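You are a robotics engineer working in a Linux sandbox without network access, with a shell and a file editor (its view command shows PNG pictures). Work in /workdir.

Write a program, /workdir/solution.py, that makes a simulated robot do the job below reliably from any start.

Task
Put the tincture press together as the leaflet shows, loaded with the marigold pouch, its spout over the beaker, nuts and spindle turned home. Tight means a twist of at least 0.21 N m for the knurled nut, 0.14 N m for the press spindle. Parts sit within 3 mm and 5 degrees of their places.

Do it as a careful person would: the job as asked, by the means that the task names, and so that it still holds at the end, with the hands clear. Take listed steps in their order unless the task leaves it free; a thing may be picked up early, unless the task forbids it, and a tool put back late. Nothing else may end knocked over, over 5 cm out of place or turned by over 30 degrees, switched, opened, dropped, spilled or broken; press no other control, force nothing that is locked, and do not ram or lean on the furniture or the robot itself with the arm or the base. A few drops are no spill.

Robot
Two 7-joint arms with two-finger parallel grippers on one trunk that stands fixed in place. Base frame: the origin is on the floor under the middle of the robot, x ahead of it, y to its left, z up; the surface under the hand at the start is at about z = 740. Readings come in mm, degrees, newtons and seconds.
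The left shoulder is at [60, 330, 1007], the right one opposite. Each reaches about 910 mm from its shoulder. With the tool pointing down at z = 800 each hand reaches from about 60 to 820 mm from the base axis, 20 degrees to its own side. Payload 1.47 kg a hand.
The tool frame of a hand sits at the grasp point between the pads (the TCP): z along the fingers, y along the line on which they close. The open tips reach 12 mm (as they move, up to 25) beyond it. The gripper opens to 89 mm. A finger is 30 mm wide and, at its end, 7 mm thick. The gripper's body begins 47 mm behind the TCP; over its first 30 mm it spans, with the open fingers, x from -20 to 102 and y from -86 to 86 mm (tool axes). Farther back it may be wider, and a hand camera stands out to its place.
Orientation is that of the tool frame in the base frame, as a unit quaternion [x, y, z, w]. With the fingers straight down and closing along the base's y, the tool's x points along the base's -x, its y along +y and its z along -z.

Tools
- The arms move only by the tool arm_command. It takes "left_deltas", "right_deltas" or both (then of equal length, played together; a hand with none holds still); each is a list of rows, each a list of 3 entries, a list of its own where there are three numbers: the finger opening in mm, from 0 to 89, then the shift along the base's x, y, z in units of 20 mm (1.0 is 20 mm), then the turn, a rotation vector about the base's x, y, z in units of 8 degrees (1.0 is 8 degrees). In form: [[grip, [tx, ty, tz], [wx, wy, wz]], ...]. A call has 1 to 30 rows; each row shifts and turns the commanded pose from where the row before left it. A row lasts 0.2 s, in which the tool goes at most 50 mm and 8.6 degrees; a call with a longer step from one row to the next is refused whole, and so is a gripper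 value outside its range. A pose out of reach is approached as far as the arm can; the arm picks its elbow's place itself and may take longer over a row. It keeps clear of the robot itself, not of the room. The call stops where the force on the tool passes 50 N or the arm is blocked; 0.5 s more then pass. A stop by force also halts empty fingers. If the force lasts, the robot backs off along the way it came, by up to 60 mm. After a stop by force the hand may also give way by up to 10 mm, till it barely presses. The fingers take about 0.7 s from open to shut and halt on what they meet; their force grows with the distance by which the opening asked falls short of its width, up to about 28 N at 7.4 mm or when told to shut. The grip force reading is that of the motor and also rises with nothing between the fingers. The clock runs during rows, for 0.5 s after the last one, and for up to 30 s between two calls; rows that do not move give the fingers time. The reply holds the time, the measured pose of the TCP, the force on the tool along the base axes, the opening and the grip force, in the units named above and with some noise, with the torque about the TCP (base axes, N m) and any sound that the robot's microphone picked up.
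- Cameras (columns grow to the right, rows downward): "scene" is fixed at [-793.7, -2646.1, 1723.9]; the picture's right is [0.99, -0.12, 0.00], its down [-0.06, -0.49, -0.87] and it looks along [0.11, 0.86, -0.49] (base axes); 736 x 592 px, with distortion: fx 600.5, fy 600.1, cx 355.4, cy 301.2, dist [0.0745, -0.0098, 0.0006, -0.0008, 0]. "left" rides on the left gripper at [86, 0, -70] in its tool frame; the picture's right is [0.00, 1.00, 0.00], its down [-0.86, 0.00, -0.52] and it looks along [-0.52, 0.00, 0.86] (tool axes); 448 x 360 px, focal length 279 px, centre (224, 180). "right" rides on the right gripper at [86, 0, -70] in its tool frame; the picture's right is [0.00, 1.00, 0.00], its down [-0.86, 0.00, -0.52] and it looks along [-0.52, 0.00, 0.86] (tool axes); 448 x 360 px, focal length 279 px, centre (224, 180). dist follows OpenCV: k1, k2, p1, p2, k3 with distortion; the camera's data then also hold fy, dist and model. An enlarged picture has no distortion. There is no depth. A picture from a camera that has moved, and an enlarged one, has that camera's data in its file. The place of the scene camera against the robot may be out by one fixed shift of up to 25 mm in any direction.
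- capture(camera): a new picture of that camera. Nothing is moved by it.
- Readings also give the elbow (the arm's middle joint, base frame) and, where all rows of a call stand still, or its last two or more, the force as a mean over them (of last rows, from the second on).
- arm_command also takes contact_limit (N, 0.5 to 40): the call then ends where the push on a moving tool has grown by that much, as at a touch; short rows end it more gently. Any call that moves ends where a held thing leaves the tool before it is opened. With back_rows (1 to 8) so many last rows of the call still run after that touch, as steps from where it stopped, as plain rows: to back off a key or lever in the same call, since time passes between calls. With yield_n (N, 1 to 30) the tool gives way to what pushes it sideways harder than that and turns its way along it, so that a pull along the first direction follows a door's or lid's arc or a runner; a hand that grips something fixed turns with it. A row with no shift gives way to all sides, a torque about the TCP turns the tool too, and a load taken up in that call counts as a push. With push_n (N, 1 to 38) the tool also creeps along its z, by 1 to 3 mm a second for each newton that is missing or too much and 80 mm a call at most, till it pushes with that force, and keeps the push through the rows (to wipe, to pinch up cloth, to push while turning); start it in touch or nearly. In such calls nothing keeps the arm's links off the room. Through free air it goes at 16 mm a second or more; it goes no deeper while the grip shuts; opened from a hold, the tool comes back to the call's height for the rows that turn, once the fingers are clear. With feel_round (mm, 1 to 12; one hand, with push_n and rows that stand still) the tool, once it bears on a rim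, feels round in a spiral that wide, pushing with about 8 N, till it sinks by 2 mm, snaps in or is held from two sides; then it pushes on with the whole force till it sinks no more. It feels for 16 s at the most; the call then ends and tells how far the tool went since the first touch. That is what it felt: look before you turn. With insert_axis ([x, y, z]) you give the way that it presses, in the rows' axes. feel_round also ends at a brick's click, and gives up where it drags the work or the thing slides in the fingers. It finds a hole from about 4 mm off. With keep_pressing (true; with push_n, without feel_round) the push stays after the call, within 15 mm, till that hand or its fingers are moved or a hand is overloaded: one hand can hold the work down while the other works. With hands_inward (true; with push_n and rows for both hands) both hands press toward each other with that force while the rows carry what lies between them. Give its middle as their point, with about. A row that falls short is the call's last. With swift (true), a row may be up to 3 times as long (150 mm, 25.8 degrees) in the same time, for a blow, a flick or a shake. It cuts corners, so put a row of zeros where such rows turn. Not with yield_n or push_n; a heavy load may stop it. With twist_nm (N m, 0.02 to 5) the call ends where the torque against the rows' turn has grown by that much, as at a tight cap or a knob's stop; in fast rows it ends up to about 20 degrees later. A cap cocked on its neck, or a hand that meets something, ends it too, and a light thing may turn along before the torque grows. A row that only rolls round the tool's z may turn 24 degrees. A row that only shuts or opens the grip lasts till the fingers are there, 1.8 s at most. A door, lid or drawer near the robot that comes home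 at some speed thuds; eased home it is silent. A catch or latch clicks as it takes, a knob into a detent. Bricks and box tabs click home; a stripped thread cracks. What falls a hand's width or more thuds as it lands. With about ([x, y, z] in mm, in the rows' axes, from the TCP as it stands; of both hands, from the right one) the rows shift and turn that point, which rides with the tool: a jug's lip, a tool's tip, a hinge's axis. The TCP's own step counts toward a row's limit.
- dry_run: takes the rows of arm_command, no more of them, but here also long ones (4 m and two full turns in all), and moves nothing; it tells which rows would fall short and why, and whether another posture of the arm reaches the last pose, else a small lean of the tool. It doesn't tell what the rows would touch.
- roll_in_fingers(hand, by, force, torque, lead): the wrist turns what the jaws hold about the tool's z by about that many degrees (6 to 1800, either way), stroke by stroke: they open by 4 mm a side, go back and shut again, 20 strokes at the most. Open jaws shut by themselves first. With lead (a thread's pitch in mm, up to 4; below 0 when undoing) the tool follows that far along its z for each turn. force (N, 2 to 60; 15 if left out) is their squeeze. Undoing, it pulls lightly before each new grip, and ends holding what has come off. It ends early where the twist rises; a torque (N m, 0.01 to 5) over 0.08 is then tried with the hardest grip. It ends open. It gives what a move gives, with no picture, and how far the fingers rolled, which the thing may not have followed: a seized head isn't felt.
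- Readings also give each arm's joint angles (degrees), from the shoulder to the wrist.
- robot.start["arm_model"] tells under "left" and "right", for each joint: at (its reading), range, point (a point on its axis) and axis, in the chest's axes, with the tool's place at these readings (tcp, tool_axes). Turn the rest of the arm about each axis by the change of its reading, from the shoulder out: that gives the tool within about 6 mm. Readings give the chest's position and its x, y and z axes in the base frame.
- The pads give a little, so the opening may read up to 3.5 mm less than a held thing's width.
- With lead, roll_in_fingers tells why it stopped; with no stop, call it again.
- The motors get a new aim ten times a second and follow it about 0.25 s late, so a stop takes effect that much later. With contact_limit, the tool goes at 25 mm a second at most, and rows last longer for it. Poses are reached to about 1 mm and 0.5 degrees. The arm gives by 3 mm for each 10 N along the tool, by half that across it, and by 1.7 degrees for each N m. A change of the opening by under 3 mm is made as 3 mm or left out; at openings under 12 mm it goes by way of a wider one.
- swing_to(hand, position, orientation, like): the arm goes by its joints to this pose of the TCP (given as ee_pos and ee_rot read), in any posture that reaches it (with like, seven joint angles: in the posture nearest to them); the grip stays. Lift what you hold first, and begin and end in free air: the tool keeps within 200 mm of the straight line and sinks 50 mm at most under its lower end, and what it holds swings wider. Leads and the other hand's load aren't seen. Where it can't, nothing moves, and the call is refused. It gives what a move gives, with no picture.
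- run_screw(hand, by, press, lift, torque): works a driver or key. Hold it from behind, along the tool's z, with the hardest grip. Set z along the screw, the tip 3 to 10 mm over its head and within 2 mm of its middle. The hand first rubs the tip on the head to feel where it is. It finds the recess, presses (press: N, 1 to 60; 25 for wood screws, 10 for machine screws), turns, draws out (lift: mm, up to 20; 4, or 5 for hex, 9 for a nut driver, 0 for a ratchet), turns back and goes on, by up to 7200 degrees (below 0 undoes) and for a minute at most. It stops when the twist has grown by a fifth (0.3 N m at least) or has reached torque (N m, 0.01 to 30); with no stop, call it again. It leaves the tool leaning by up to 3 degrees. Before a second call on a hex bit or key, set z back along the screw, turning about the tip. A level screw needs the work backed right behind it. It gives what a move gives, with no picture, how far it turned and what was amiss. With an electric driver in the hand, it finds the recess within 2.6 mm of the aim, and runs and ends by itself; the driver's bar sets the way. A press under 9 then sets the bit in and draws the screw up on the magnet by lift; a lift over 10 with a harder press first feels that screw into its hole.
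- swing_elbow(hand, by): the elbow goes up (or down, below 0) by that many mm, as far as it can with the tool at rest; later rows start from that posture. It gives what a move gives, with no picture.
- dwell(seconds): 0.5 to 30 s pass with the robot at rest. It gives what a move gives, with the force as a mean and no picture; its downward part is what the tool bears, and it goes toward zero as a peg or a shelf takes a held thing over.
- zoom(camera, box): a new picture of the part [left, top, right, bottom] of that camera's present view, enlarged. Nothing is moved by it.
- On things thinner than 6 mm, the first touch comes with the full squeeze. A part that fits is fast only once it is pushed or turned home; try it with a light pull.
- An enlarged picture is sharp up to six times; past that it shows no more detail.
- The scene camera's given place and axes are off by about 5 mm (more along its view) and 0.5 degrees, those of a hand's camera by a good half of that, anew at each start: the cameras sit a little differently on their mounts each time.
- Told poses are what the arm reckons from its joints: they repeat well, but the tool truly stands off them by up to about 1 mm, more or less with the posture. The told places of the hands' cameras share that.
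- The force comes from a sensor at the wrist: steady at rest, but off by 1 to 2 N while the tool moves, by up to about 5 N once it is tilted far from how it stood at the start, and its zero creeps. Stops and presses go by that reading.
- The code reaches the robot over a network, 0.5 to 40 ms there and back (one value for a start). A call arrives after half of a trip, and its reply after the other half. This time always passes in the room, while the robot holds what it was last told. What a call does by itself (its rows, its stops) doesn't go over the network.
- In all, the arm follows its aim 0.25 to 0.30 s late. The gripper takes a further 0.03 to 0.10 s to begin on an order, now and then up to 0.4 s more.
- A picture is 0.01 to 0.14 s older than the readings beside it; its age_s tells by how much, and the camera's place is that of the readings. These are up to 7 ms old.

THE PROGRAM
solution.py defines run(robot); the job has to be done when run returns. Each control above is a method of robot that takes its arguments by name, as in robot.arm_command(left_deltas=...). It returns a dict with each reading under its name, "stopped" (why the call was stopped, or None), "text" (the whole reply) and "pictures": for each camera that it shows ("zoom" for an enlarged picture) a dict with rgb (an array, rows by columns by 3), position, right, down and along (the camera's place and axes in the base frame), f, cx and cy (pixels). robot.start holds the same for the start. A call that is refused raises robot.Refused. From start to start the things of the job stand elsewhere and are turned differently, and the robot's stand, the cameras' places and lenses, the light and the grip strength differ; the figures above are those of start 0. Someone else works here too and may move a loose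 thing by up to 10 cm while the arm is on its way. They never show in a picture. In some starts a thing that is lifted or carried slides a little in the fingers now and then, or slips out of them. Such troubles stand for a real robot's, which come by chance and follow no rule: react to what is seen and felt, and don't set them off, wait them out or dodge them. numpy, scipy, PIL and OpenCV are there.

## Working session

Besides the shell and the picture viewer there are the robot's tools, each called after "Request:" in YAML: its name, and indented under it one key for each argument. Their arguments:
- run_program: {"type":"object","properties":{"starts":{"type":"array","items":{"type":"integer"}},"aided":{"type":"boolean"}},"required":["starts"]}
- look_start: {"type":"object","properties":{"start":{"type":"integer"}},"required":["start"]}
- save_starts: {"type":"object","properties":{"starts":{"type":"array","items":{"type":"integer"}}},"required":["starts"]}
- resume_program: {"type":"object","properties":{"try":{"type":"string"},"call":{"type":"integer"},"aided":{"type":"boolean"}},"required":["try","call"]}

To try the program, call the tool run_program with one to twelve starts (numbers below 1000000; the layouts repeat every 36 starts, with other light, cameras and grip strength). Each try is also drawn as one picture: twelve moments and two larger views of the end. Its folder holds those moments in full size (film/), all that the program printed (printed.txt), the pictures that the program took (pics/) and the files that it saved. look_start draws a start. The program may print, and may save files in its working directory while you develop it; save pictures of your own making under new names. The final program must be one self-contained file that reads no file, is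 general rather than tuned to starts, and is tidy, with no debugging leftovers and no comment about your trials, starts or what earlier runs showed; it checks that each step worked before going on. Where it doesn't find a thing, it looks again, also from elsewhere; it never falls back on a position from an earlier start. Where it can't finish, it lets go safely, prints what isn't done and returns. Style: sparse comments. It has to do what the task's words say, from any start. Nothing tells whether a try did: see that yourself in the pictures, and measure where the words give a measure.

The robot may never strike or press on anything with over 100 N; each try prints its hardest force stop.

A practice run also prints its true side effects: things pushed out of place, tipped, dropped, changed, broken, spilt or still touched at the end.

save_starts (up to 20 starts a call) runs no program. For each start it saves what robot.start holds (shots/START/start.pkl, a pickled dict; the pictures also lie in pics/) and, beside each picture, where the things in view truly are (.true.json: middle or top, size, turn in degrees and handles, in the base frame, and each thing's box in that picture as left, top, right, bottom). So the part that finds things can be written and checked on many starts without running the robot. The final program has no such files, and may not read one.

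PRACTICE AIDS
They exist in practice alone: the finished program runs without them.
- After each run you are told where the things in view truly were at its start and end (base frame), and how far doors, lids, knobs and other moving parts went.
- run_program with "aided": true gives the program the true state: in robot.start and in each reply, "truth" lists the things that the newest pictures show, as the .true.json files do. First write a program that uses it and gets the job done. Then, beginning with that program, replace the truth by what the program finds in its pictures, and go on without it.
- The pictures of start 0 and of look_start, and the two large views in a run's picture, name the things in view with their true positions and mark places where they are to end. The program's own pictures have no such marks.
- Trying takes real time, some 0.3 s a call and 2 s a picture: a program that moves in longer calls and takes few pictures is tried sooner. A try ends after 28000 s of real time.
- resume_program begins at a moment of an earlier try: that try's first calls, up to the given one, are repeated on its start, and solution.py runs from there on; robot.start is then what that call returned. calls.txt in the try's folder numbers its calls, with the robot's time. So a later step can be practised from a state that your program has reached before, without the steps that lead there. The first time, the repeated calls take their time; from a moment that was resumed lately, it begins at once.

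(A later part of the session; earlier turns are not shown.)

View /tmp/a.png

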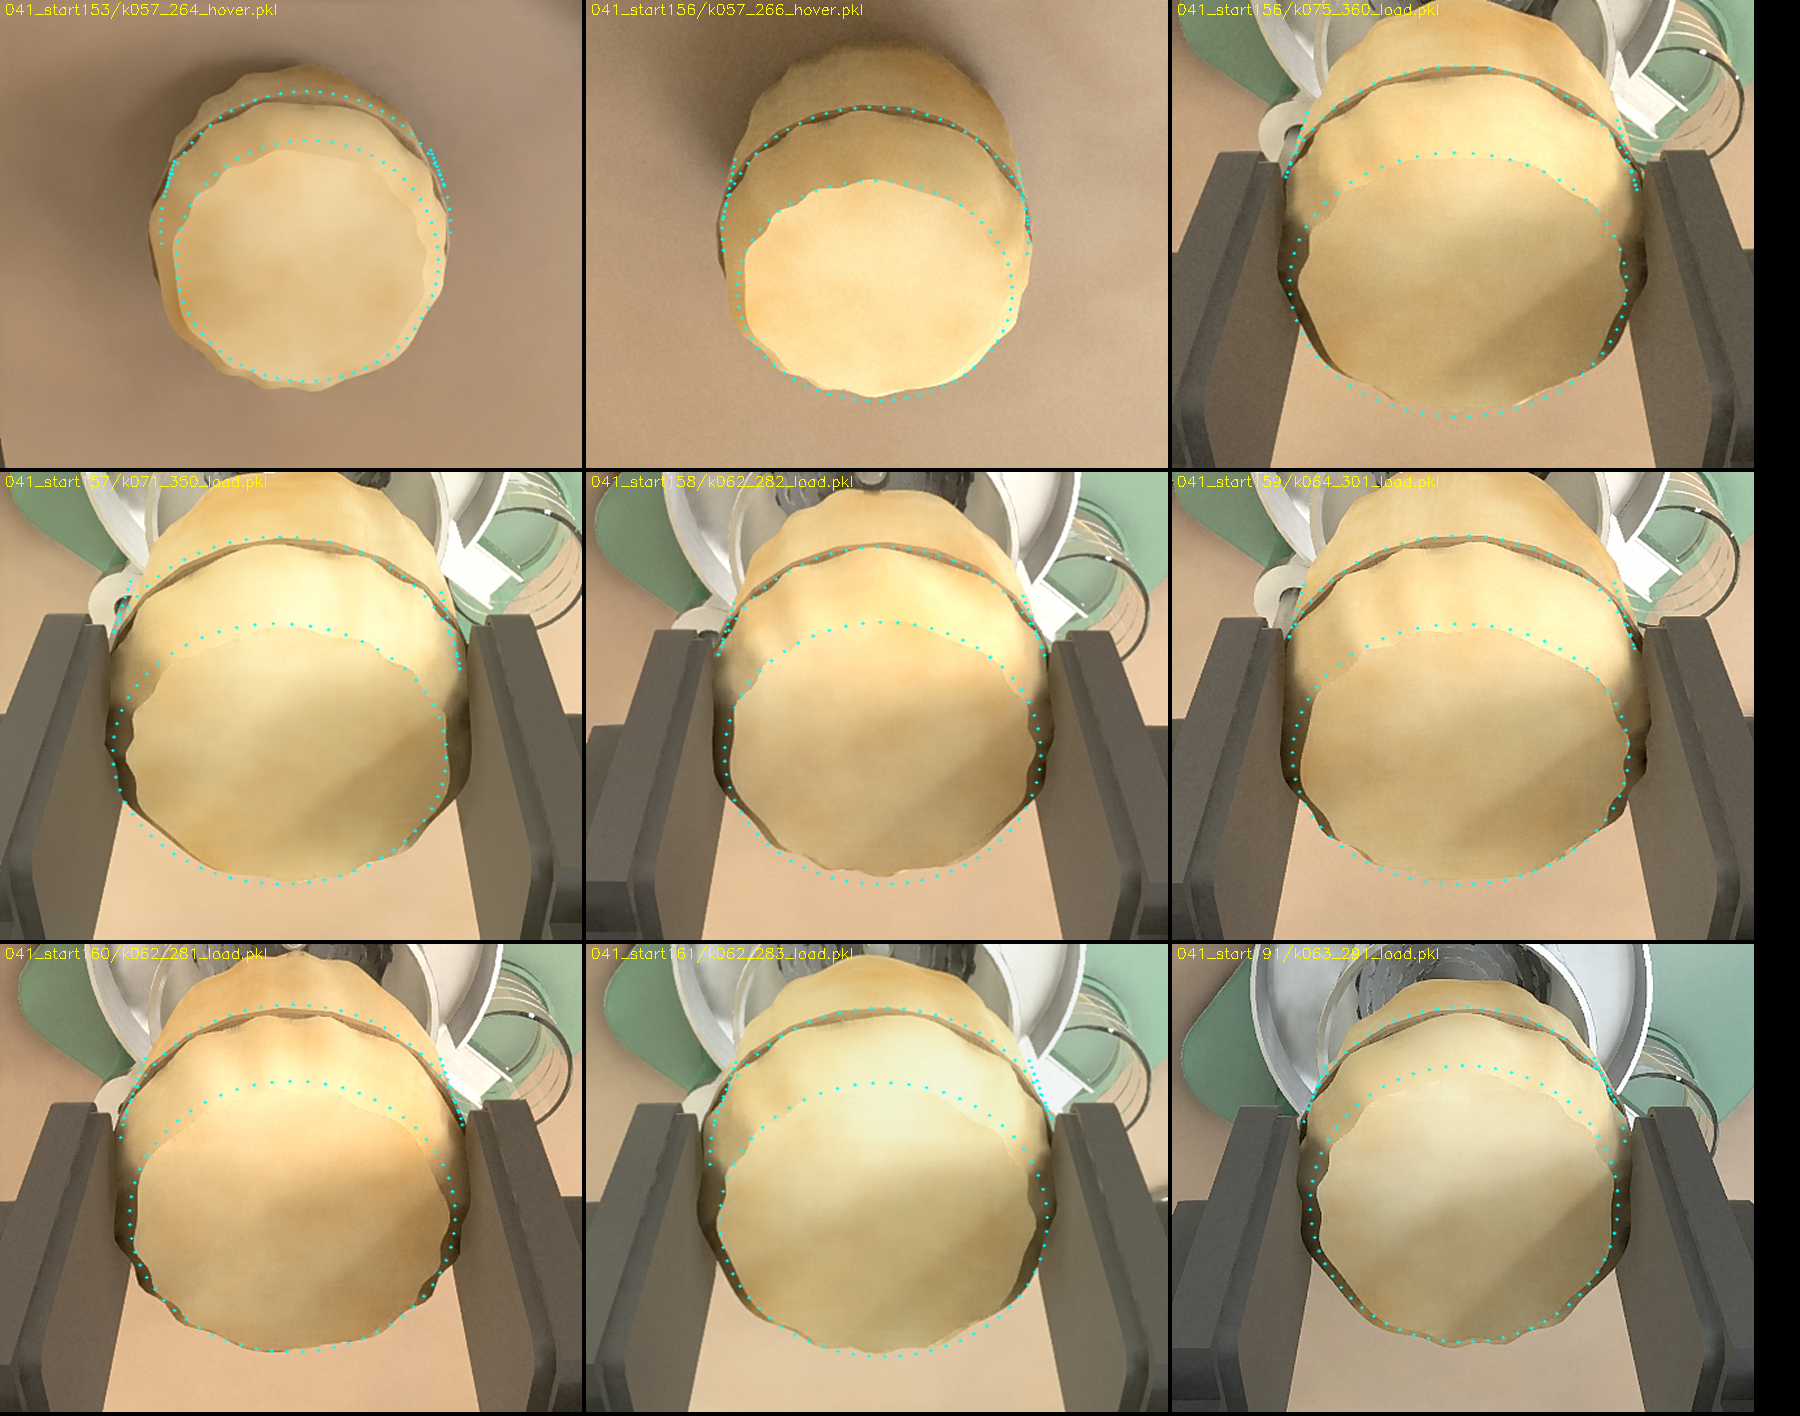

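```bash
cd /workdir && ls && ls dev src && wc -l src/*
```

```text
__pycache__
dev
pics
runs
shots
solution.py
src
start0
dev:
L.sh
ba.py
base.py
build.sh
collect.py
collect2.py
curves.py
data.py
data2.py
e1.py
e2.py
e3.py
e4.py
e5.py
e6.py
e7.py
e8.py
exp.py
exp2.py
fing.pkl
fing.py
go.py
hook.py
joint.pkl
joint.py
kin.py
lay.py
lib.py
m24.pkl
mont.py
mounts.pkl
rect.py
showlog.sh
t1.py
t10.py
t11.py
t12.py
t13.py
t14.py
t15.py
t16.py
t17.py
t18.py
t2.py
t3.py
t4.py
t5.py
t6.py
t7.py
t8.py
t9.py
tw.py
view.py

src:
a_head.py
b_shape.py
c_parts.py
d_see.py
e_arm.py
f_plan.py
g_bench.py
h_job.py
i_run.py
  106 src/a_head.py
  132 src/b_shape.py
  153 src/c_parts.py
  384 src/d_see.py
  173 src/e_arm.py
  140 src/f_plan.py
  135 src/g_bench.py
  448 src/h_job.py
   16 src/i_run.py
 1687 total
```

```bash
cd /workdir && cat src/a_head.py src/b_shape.py src/c_parts.py
```

```text
"""Assembles the tincture press.  Lengths are in mm, angles in degrees, poses are 4 x 4 matrices."""
import collections
import functools
import itertools
from dataclasses import dataclass

import cv2
import numpy as np
from scipy import ndimage
from scipy.spatial.transform import Rotation

TABLE = 740.0
UP = np.array([0.0, 0.0, 1.0])


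class Trouble(Exception):
    """A step did not work."""


class Lost(Trouble):
    """A loose part is not where it was thought to be."""


# ---------------------------------------------------------------- poses

def pose(position=(0, 0, 0), turn=(0, 0, 0)):
    """A pose from a position and a rotation vector, or a stack of poses from stacks of them."""
    position, turn = np.broadcast_arrays(np.asarray(position, float), np.asarray(turn, float))
    T = np.tile(np.eye(4), (*position.shape[:-1], 1, 1))
    T[..., :3, :3] = Rotation.from_rotvec(np.radians(turn).reshape(-1, 3)).as_matrix().reshape(T[..., :3, :3].shape)
    T[..., :3, 3] = position
    return T


def spin(angle):
    return pose(turn=np.multiply.outer(angle, UP))


def tool_pose(position, yaw, tilt=0.0, roll=0.0):
    """Fingers down, the camera's side toward yaw; tilt swings the finger tips toward that side."""
    T = spin(yaw) @ pose(turn=np.multiply.outer(tilt, (0, -1, 0)))
    return pose(position) @ T @ pose(turn=np.multiply.outer(np.add(roll, 180), (1, 0, 0)))


def tool_angles(T):
    yaw, pitch, roll = Rotation.from_matrix(T[:3, :3]).as_euler("ZYX", degrees=True)
    return np.array([yaw, -pitch, wrap(roll - 180)])


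def inverse(T):
    return np.linalg.inv(T)


def apply(T, points):
    return np.asarray(points, float) @ np.swapaxes(T[..., :3, :3], -1, -2) + (T[:, None] if T.ndim > 2 else T)[..., :3, 3]


def raised(T, height):
    return pose(height * UP) @ T


def turned(T, turn, about):
    return pose(about, turn) @ pose(-np.asarray(about)) @ T


def turn_between(A, B):
    return Rotation.from_matrix(B[:3, :3] @ A[:3, :3].T).as_rotvec(degrees=True)


def bearing(v):
    return np.degrees(np.arctan2(v[..., 1], v[..., 0]))


def yaw_of(T):
    return bearing(T[..., :3, 0])


def lean_of(T):
    return float(np.degrees(np.arccos(np.clip(T[2, 2], -1, 1))))


def wrap(angle, period=360.0):
    return (angle + period / 2) % period - period / 2


def heading(angle):
    a = np.radians(angle)
    return np.stack([np.cos(a), np.sin(a), 0 * a], -1)


def length(v):
    return np.linalg.norm(v, axis=-1)


def unit(v):
    return v / np.maximum(length(v), 1e-9)[..., None]


def grid(*axes):
    return np.stack(np.meshgrid(*axes, indexing="ij"), -1).reshape(-1, len(axes)).astype(float)


def span(reach, step):
    return np.arange(-reach, reach + step / 2, step)


# ---------------------------------------------------------------- shapes

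class Shape:
    """A part in its own frame (origin at the middle of its foot): solids, and the edges that a picture shows."""

    def __init__(self, glass=False):
        self.drums, self.boxes, self.walls, self.sides, self.curves, self.details = [], [], [], [], [], []
        self.glass = glass

    def drum(self, radius, z0, z1, bore=0.0, at=(0, 0)):
        self.drums.append((*at, bore, radius, z0, z1))
        return self

    def box(self, x0, x1, y0, y1, z0, z1):
        self.boxes.append(np.sort([[x0, y0, z0], [x1, y1, z1]], 0).astype(float))
        return self

    def ring(self, radius, z, at=(0, 0), arc=(0, 360)):
        count = int(np.clip(radius * 3, 24, 72) * (arc[1] - arc[0]) / 360)
        out = heading(arc[0] + (np.arange(count) + 0.5) / count * (arc[1] - arc[0]))
        self.curves.append((radius * out + [*at, z], np.cross(UP, out)))
        return self

    def line(self, a, b, spacing=3.0):
        a, b = np.array([a, b], float)
        count = max(3, int(length(b - a) / spacing))
        self.curves.append((a + (np.arange(count)[:, None] + 0.5) / count * (b - a), np.tile(unit(b - a), (count, 1))))
        return self

    def square(self, half, z):
        for out in heading(np.arange(4) * 90):
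            middle, along = half * out + z * UP, 0.75 * half * np.cross(UP, out)
            self.line(middle - along, middle + along, half / 6)
        return self

    def side(self, a, b, z0, z1):
        """An upright face that runs from a to b with the solid on its left; its outline counts as an edge."""
        self.sides.append((*Shape().line((*a, 0), (*b, 0), 5).curves[0], z0, z1))
        return self

    def wall(self, radius, z0, z1, at=(0, 0)):
        self.walls.append((*at, radius, z0, z1))
        return self

    def edges(self, eye, close=False):
        """Points and tangents of the edges, with the outlines as seen from eye."""
        curves = self.curves + self.details * close
        for points, tangents, z0, z1 in self.sides:
            facing = np.cross(tangents[0], UP) @ (eye - points[0]) > 0
            curves.append((points + (z0 if facing else z1) * UP, tangents))
        for x, y, radius, z0, z1 in self.walls:
            away = eye[:2] - (x, y)
            if length(away) > 1.6 * radius:
                zs = np.linspace(z0, z1, int(np.clip((z1 - z0) / 2, 5, 20)))
                for out in heading(bearing(away) + np.degrees(np.arccos(radius / length(away))) * np.array([-1, 1])):
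                    curves.append(((x, y, 0) + radius * out + zs[:, None] * UP, np.tile(UP, (len(zs), 1))))
        return np.vstack([c[0] for c in curves]), np.vstack([c[1] for c in curves])

    def hides(self, points, eye, grow):
        """Which of the points its solids, grown by so much, hide from eye."""
        hidden = np.zeros(len(points), bool)
        if self.glass:
            return hidden
        ray = eye - points
        ray = np.where(np.abs(ray) < 1e-9, 1e-9, ray)
        for low, high in self.boxes:
            a, b = (low - grow - points) / ray, (high + grow - points) / ray
            enter, leave = np.minimum(a, b).max(1), np.maximum(a, b).min(1)
            hidden |= (enter < leave) & (leave > 0) & (enter < 1)
        for x, y, bore, radius, z0, z1 in self.drums:
            a, b = (z0 - grow - points[:, 2]) / ray[:, 2], (z1 + grow - points[:, 2]) / ray[:, 2]
            enter, leave = np.maximum(np.minimum(a, b), 0), np.minimum(np.maximum(a, b), 1)
            start, way = points[:, :2] - (x, y), ray[:, :2]
            nearest = np.clip(-(start * way).sum(1) / (way * way).sum(1), enter, np.maximum(enter, leave))
            near, r0, r1 = (length(start + t[:, None] * way) for t in (nearest, enter, leave))
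            hidden |= (enter < leave) & (near < radius + grow) & (np.maximum(r0, r1) > (bore - grow if bore else -1))
        return hidden

    def prisms(self, T):
        """The solids at pose T as rows of x, y, yaw, half sizes, radius, bore and top."""
        rows = [(x, y, z1, 0, 0, radius, bore) for x, y, bore, radius, _, z1 in self.drums]
        rows += [(*(low + high)[:2] / 2, high[2], *(high - low)[:2] / 2, 0, 0) for low, high in self.boxes]
        rows = np.array(rows, float)
        tops = apply(T, rows[:, :3])
        return np.column_stack([tops[:, :2], np.full(len(rows), yaw_of(T)), rows[:, 3:], tops[:, 2]])

    def underside(self):
        points = [(x, y, z0) + radius * heading(np.arange(0, 360, min(60, 600 / radius)))
                  for x, y, _, radius, z0, _ in self.drums]
        points += [grid(*(np.linspace(a, b, 2 + int((b - a) / 12)) for a, b in zip(low[:2], high[:2])), low[2:])
                   for low, high in self.boxes]
        return np.vstack(points)


def finger_reach(gap):
    """How far the finger tips stand beyond the TCP."""
    return np.sqrt(55 ** 2 - (np.clip(gap, 0, 89) / 2 - 8.985) ** 2) - 30.04


def finger_shape(gap):
    shape, y, z = Shape(), gap / 2, finger_reach(gap)
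    lines = [((-12, 0.12, -1.4), (11, 0.12, -1.4), 1.4), ((-14.5, 0.12, -5), (-14.5, 0.12, -34), 1.4),
             ((16.13, 7.04, -4), (16.13, 7.04, -9 if gap > 70 else -12 if gap > 30 else -26), 0.6),
             ((16.13, 2.8, -2.66), (16.13, 6.2, -2.66), 0.35)]
    if gap < 60:
        lines.append(((7.83, 14.07, -12), (7.83, 14.07, -30), 1.5))
    if gap < 30:
        lines.append(((7.83, 9.5, -11.47), (7.83, 12.3, -11.47), 0.35))
    for s in (-1, 1):
        for a, b, spacing in lines:
            shape.line(np.add(a, (0, y, z)) * (1, s, 1), np.add(b, (0, y, z)) * (1, s, 1), spacing)
        shape.box(-15, 16, s * y, s * (y + 7), z - 45, z - 1)
        shape.box(-8, 8, s * (y + 7), s * (y + 14), z - 45, z - 11)
        shape.box(-14, 14, s * (y + 2), s * (y + 16), -75, z - 38)
        shape.box(-14, 14, s * (y + 2), s * (y + 50), -75, z - 48)
    return shape


def gripper_balls(gap):
    """The gripper and its camera as rows of x, y, z and radius in the tool frame."""
    y, z = gap / 2, finger_reach(gap)
    half = [grid((-16, -8, 0, 8, 16), (y, y + 7), z - np.array([0, 12, 24, 36]), [0]),
            grid((-8, 0, 8), [y + 14], z - np.array([9, 19, 29]), [0]),
            np.linspace((0, y + 9, z - 44, 14), (0, 42 + 0.38 * gap, -41 - 0.3 * gap, 14), 4),
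            np.linspace((0, 42 + 0.38 * gap, -41 - 0.3 * gap, 14), (0, 40, -100, 14), 4)[1:],
            [(4, 30, -70, 25), (4, 10, -70, 25), (0, 16, -110, 38), (0, 16, -135, 38)]]
    half = np.vstack(half)
    middle = [[(-45, 0, -92, 20), (-45, 0, -110, 20), (93, 0, -80, 23), (72, 0, -95, 14), (52, 0, -110, 14)],
              grid([0], [0], np.arange(-160, -281, -30), [43])]
    return np.vstack([half, half * (1, -1, 1, 1), *middle])


# ---------------------------------------------------------------- the parts

RODS = ((0, 72), (0, -72))
ROD_TOP = 211.4
FULLY = 89


@dataclass(eq=False)
class Kind:
    name: str
    shape: Shape
    radius: float       # of the room that it takes on the table
    rings: list         # radius and height of the circles that it is spotted by
    probe: tuple        # radius and height of the circle where its colour is read
    tint: tuple         # log of red to green and of blue to green against the table's, and their scatter
    period: float = 0   # the turn after which it looks the same; 0 if it is round
    width: float = 0    # between the fingers
    squeeze: float = 3.2  # by which the opening asked falls short of that
    low: float = 0      # of the finger tips above its foot
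    lift: float = 45    # till it is free of where it stood
    stand: float = 0    # of its foot above the table, in the rack
    rack: Shape = None  # the piece of the rack that it stands in


def base_shape():
    shape = Shape().drum(33, 0, 58).drum(40, 0, 16).box(-45, 50, -97, 97, 0, 13).box(-112, 0, -42, 42, 0, 13)
    shape.ring(33, 58).ring(40, 14).ring(22, 16, (-80.3, 0)).ring(24.8, 16, (-80.3, 0))
    shape.side((50, -76), (50, 76), 0, 13).side((-112, 24), (-112, -24), 0, 13)
    shape.side((28, 97), (-34, 97), 0, 13).side((-34, -97), (28, -97), 0, 13)
    shape.side((-49, 92), (-104, 43), 0, 13).side((-104, -43), (-49, -92), 0, 13)
    for at in RODS:
        shape.drum(10.9, 0, 58, at=at).ring(10.9, 58, at)
    return shape


def pan_shape():
    shape = Shape().drum(52.3, 0, 4).drum(52.3, 0, 20, 51).drum(4, 0, 11.5).box(-73, -52, -6.2, 6.2, 2, 12)
    shape.ring(52.25, 20.1, arc=(-170, 170)).ring(50.8, 20.1, arc=(-170, 170)).ring(2.7, 12).ring(4.05, 11.1)
    for s, at in zip((1, -1), RODS):
        shape.drum(12, 0, 5, 4.5, at).box(-8, 8, s * 52, s * 66, 0, 5)
        shape.ring(12, 5, at, (s * 90 - 125, s * 90 + 125)).ring(4.35, 5, at)
        for y, z in ((6.25, 11.8), (5, 11.8), (6.2, 2.3)):
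            shape.line((-55, s * y, z), (-72, s * y, z), 1.5)
    return shape


def bar_shape():
    shape = Shape().box(-14, 14, -88, 88, 0, 16).drum(12, 16, 24, 6.4).ring(12, 24).ring(7.8, 24)
    for s, at in zip((1, -1), RODS):
        shape.ring(4.6, 16, at).side((s * 13.9, -s * 84), (s * 13.9, s * 84), 0, 16).side((s * 11, s * 88), (-s * 11, s * 88), 0, 16)
    return shape


def wheel_shape():
    shape = Shape().drum(38, 2, 8, 30).drum(35, 0, 10, 33).box(-12, 12, -12, 12, 0, 20)
    shape.ring(39, 5).ring(29, 5).square(12, 20).square(7.3, 20)
    for out in heading(np.arange(4) * 90):
        for across in (-4, 4):
            shape.line(*(r * out + across * np.cross(UP, out) + 5 * UP for r in (14, 27)))
    return shape


def drain_shape():
    shape = Shape().drum(26, 0, 12).ring(25, 12).ring(4.4, 12).wall(25.6, 1, 11)
    shape.details = round_shape(26, 12, [(r + step, 12) for r in (9.6, 13.6, 17.6, 21.6) for step in (0, 1.35)]).curves
    return shape


def spindle_shape():
    shape = Shape().drum(5, 0, 57).drum(6, 57, 85).drum(13.5, 85, 99).drum(4.9, 99, 115)
    return shape.ring(13.7, 99).ring(13.8, 85.5).wall(14, 86, 98).wall(5, 36, 55)


def head_shape():
    shape = Shape().box(-4.9, 4.9, -4.9, 4.9, 0, 16).square(5, 16.2).square(5, 0)
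    for corner in 5 * np.sqrt(2) * heading(45 + np.arange(4) * 90):
        shape.line(corner + 2 * UP, corner + 15 * UP, 2)
    return shape


def round_shape(radius, height, rings, bore=0.0, wall=None, glass=False):
    shape = Shape(glass).drum(radius, 0, height, bore)
    for ring in rings:
        shape.ring(*ring)
    return shape.wall(radius, *wall) if wall else shape


GREY = (-0.15, 0.15, 0.2)
GOLD = (-0.03, -0.7, 0.2)
BASE = Kind("press base", base_shape(), 100, [(33, 58), (40, 14)], (22, 58), (-0.7, 0.1, 0.2), 360)
ROD = Kind("rod", Shape().drum(3.84, 58, ROD_TOP - 1).ring(3, ROD_TOP).wall(3.84, 120, 182).wall(4, 189, 207), 4, [], (), ())
BEAKER = Kind("beaker", round_shape(21, 38, [(21, 38), (19.45, 38), (21, 0.5)], wall=(2, 36), glass=True), 21,
              [(20.2, 38)], (10, 10), (-0.05, 0.05, 0.25), width=41.3, low=21)
PAN = Kind("juice pan", pan_shape(), 60, [(52, 20)], (30, 4), GREY, 360, width=4.9, squeeze=FULLY, low=6)
DRAIN = Kind("drain plate", drain_shape(), 26, [(25.3, 12), (4.4, 12)], (24, 12), GREY, width=51.3, low=2.5)
BASKET = Kind("press basket", round_shape(29, 62, [(29.1, 62), (26.8, 62), (29, 0)], 26.7, (4, 58)), 29,
              [(28, 62)], (28, 62), GREY, width=57.5, low=42)
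POUCH = Kind("marigold pouch", Shape().drum(23.5, 6, 36).drum(20, 0, 42).ring(24.3, 28).ring(20.5, 42).wall(24.3, 12, 30), 25,
             [(23.5, 32)], (12, 42), (-0.05, -0.25, 0.12), width=46.5, squeeze=8, low=28)
PLATE = Kind("pressing plate", round_shape(26, 8, [(26, 8), (26, 0.5), (11.9, 24), (7.8, 24), (12, 8)]).drum(12, 8, 24, 5.5).wall(12, 9, 23),
             26, [(26, 8), (12, 24), (8, 24)], (20, 8), GREY, width=23.7, low=10)
TUBE = Kind("spacer tube", round_shape(9, 112, [(8.9, 112), (5.85, 112), (9, 0)], 4.7, (6, 108)), 9,
            [(9, 112), (5.5, 112)], (7.5, 112), GREY, width=17.6, squeeze=FULLY, low=91, lift=55,
            stand=8, rack=Shape().box(-22, 22, -28, 28, -8, 0).drum(4, 0, 55))
BAR = Kind("crossbar", bar_shape(), 20, [(12, 24), (7.5, 24)], (10, 24), GOLD, 180, width=28, squeeze=4.5, low=2.5)
NUT = Kind("knurled nut", Shape().drum(13.5, 5, 15).drum(13, 5, 16, 4.3).drum(9, 0, 5).ring(13.05, 16).ring(4.3, 16).ring(13.7, 5).wall(14, 6, 14),
           14, [(13.5, 16), (4.3, 16)], (9, 16), GOLD, width=27.7, low=3.5)
SPINDLE = Kind("press spindle", spindle_shape(), 14, [(13.7, 99)], (10.5, 99), GREY, width=27.7, squeeze=FULLY, low=83,
               stand=4, rack=Shape().box(-25, 25, -25, 25, -4, 32))
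HEAD = Kind("square head of the spindle", head_shape(), 7, [], (), (), 90)
WHEEL = Kind("handwheel", wheel_shape(), 39, [(39, 5), (29, 5)], (34, 9), (0.9, 0.15, 0.3), 90, width=23.9, low=11.5)


@dataclass(eq=False)
class Step:
    kind: Kind
    onto: Kind
    seat: tuple         # of its foot in the frame of that part, where it is let go
    depth: float        # that it slides on
    sink: float = 0     # that it goes on from there, by its weight or its thread
    pitch: float = 0
    tight: float = 0    # N m


LEAFLET = (
    Step(BEAKER, BASE, (-80.3, 0, 14), 4),
    Step(PAN, BASE, (0, 0, 58), ROD_TOP - 58),
    Step(DRAIN, PAN, (0, 0, 4), 8),
    Step(BASKET, DRAIN, (0, 0, 0), 12),
    Step(POUCH, BASKET, (0, 0, 34), 28, 22),
    Step(PLATE, BASKET, (0, 0, 54), 8),
    *(Step(TUBE, BASE, (*at, 63), ROD_TOP - 63) for at in RODS),
    Step(BAR, BASE, (0, 0, 175), ROD_TOP - 175),
    *(Step(NUT, BASE, (*at, 198.5), ROD_TOP - 198.5, 7.5, 1.25, 0.21) for at in RODS),
    Step(SPINDLE, BAR, (0, 0, -34), 58, 11.8, 3, 0.14),
    Step(WHEEL, HEAD, (0, 0, 0), 16),
)


class Part:
    def __init__(self, kind, place):
        self.kind, self.shape, self.place = kind, kind.shape, place

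    @property
    def at(self):
        return self.place[:3, 3]

    def outline(self, margin):
        """Points round the part, so far out."""
        points = self.shape.edges(np.array([500.0, 0.0, 500.0]))[0]
        return apply(self.place, (points[::3, None] + margin * heading(np.arange(0, 360, 90))).reshape(-1, 3))
```

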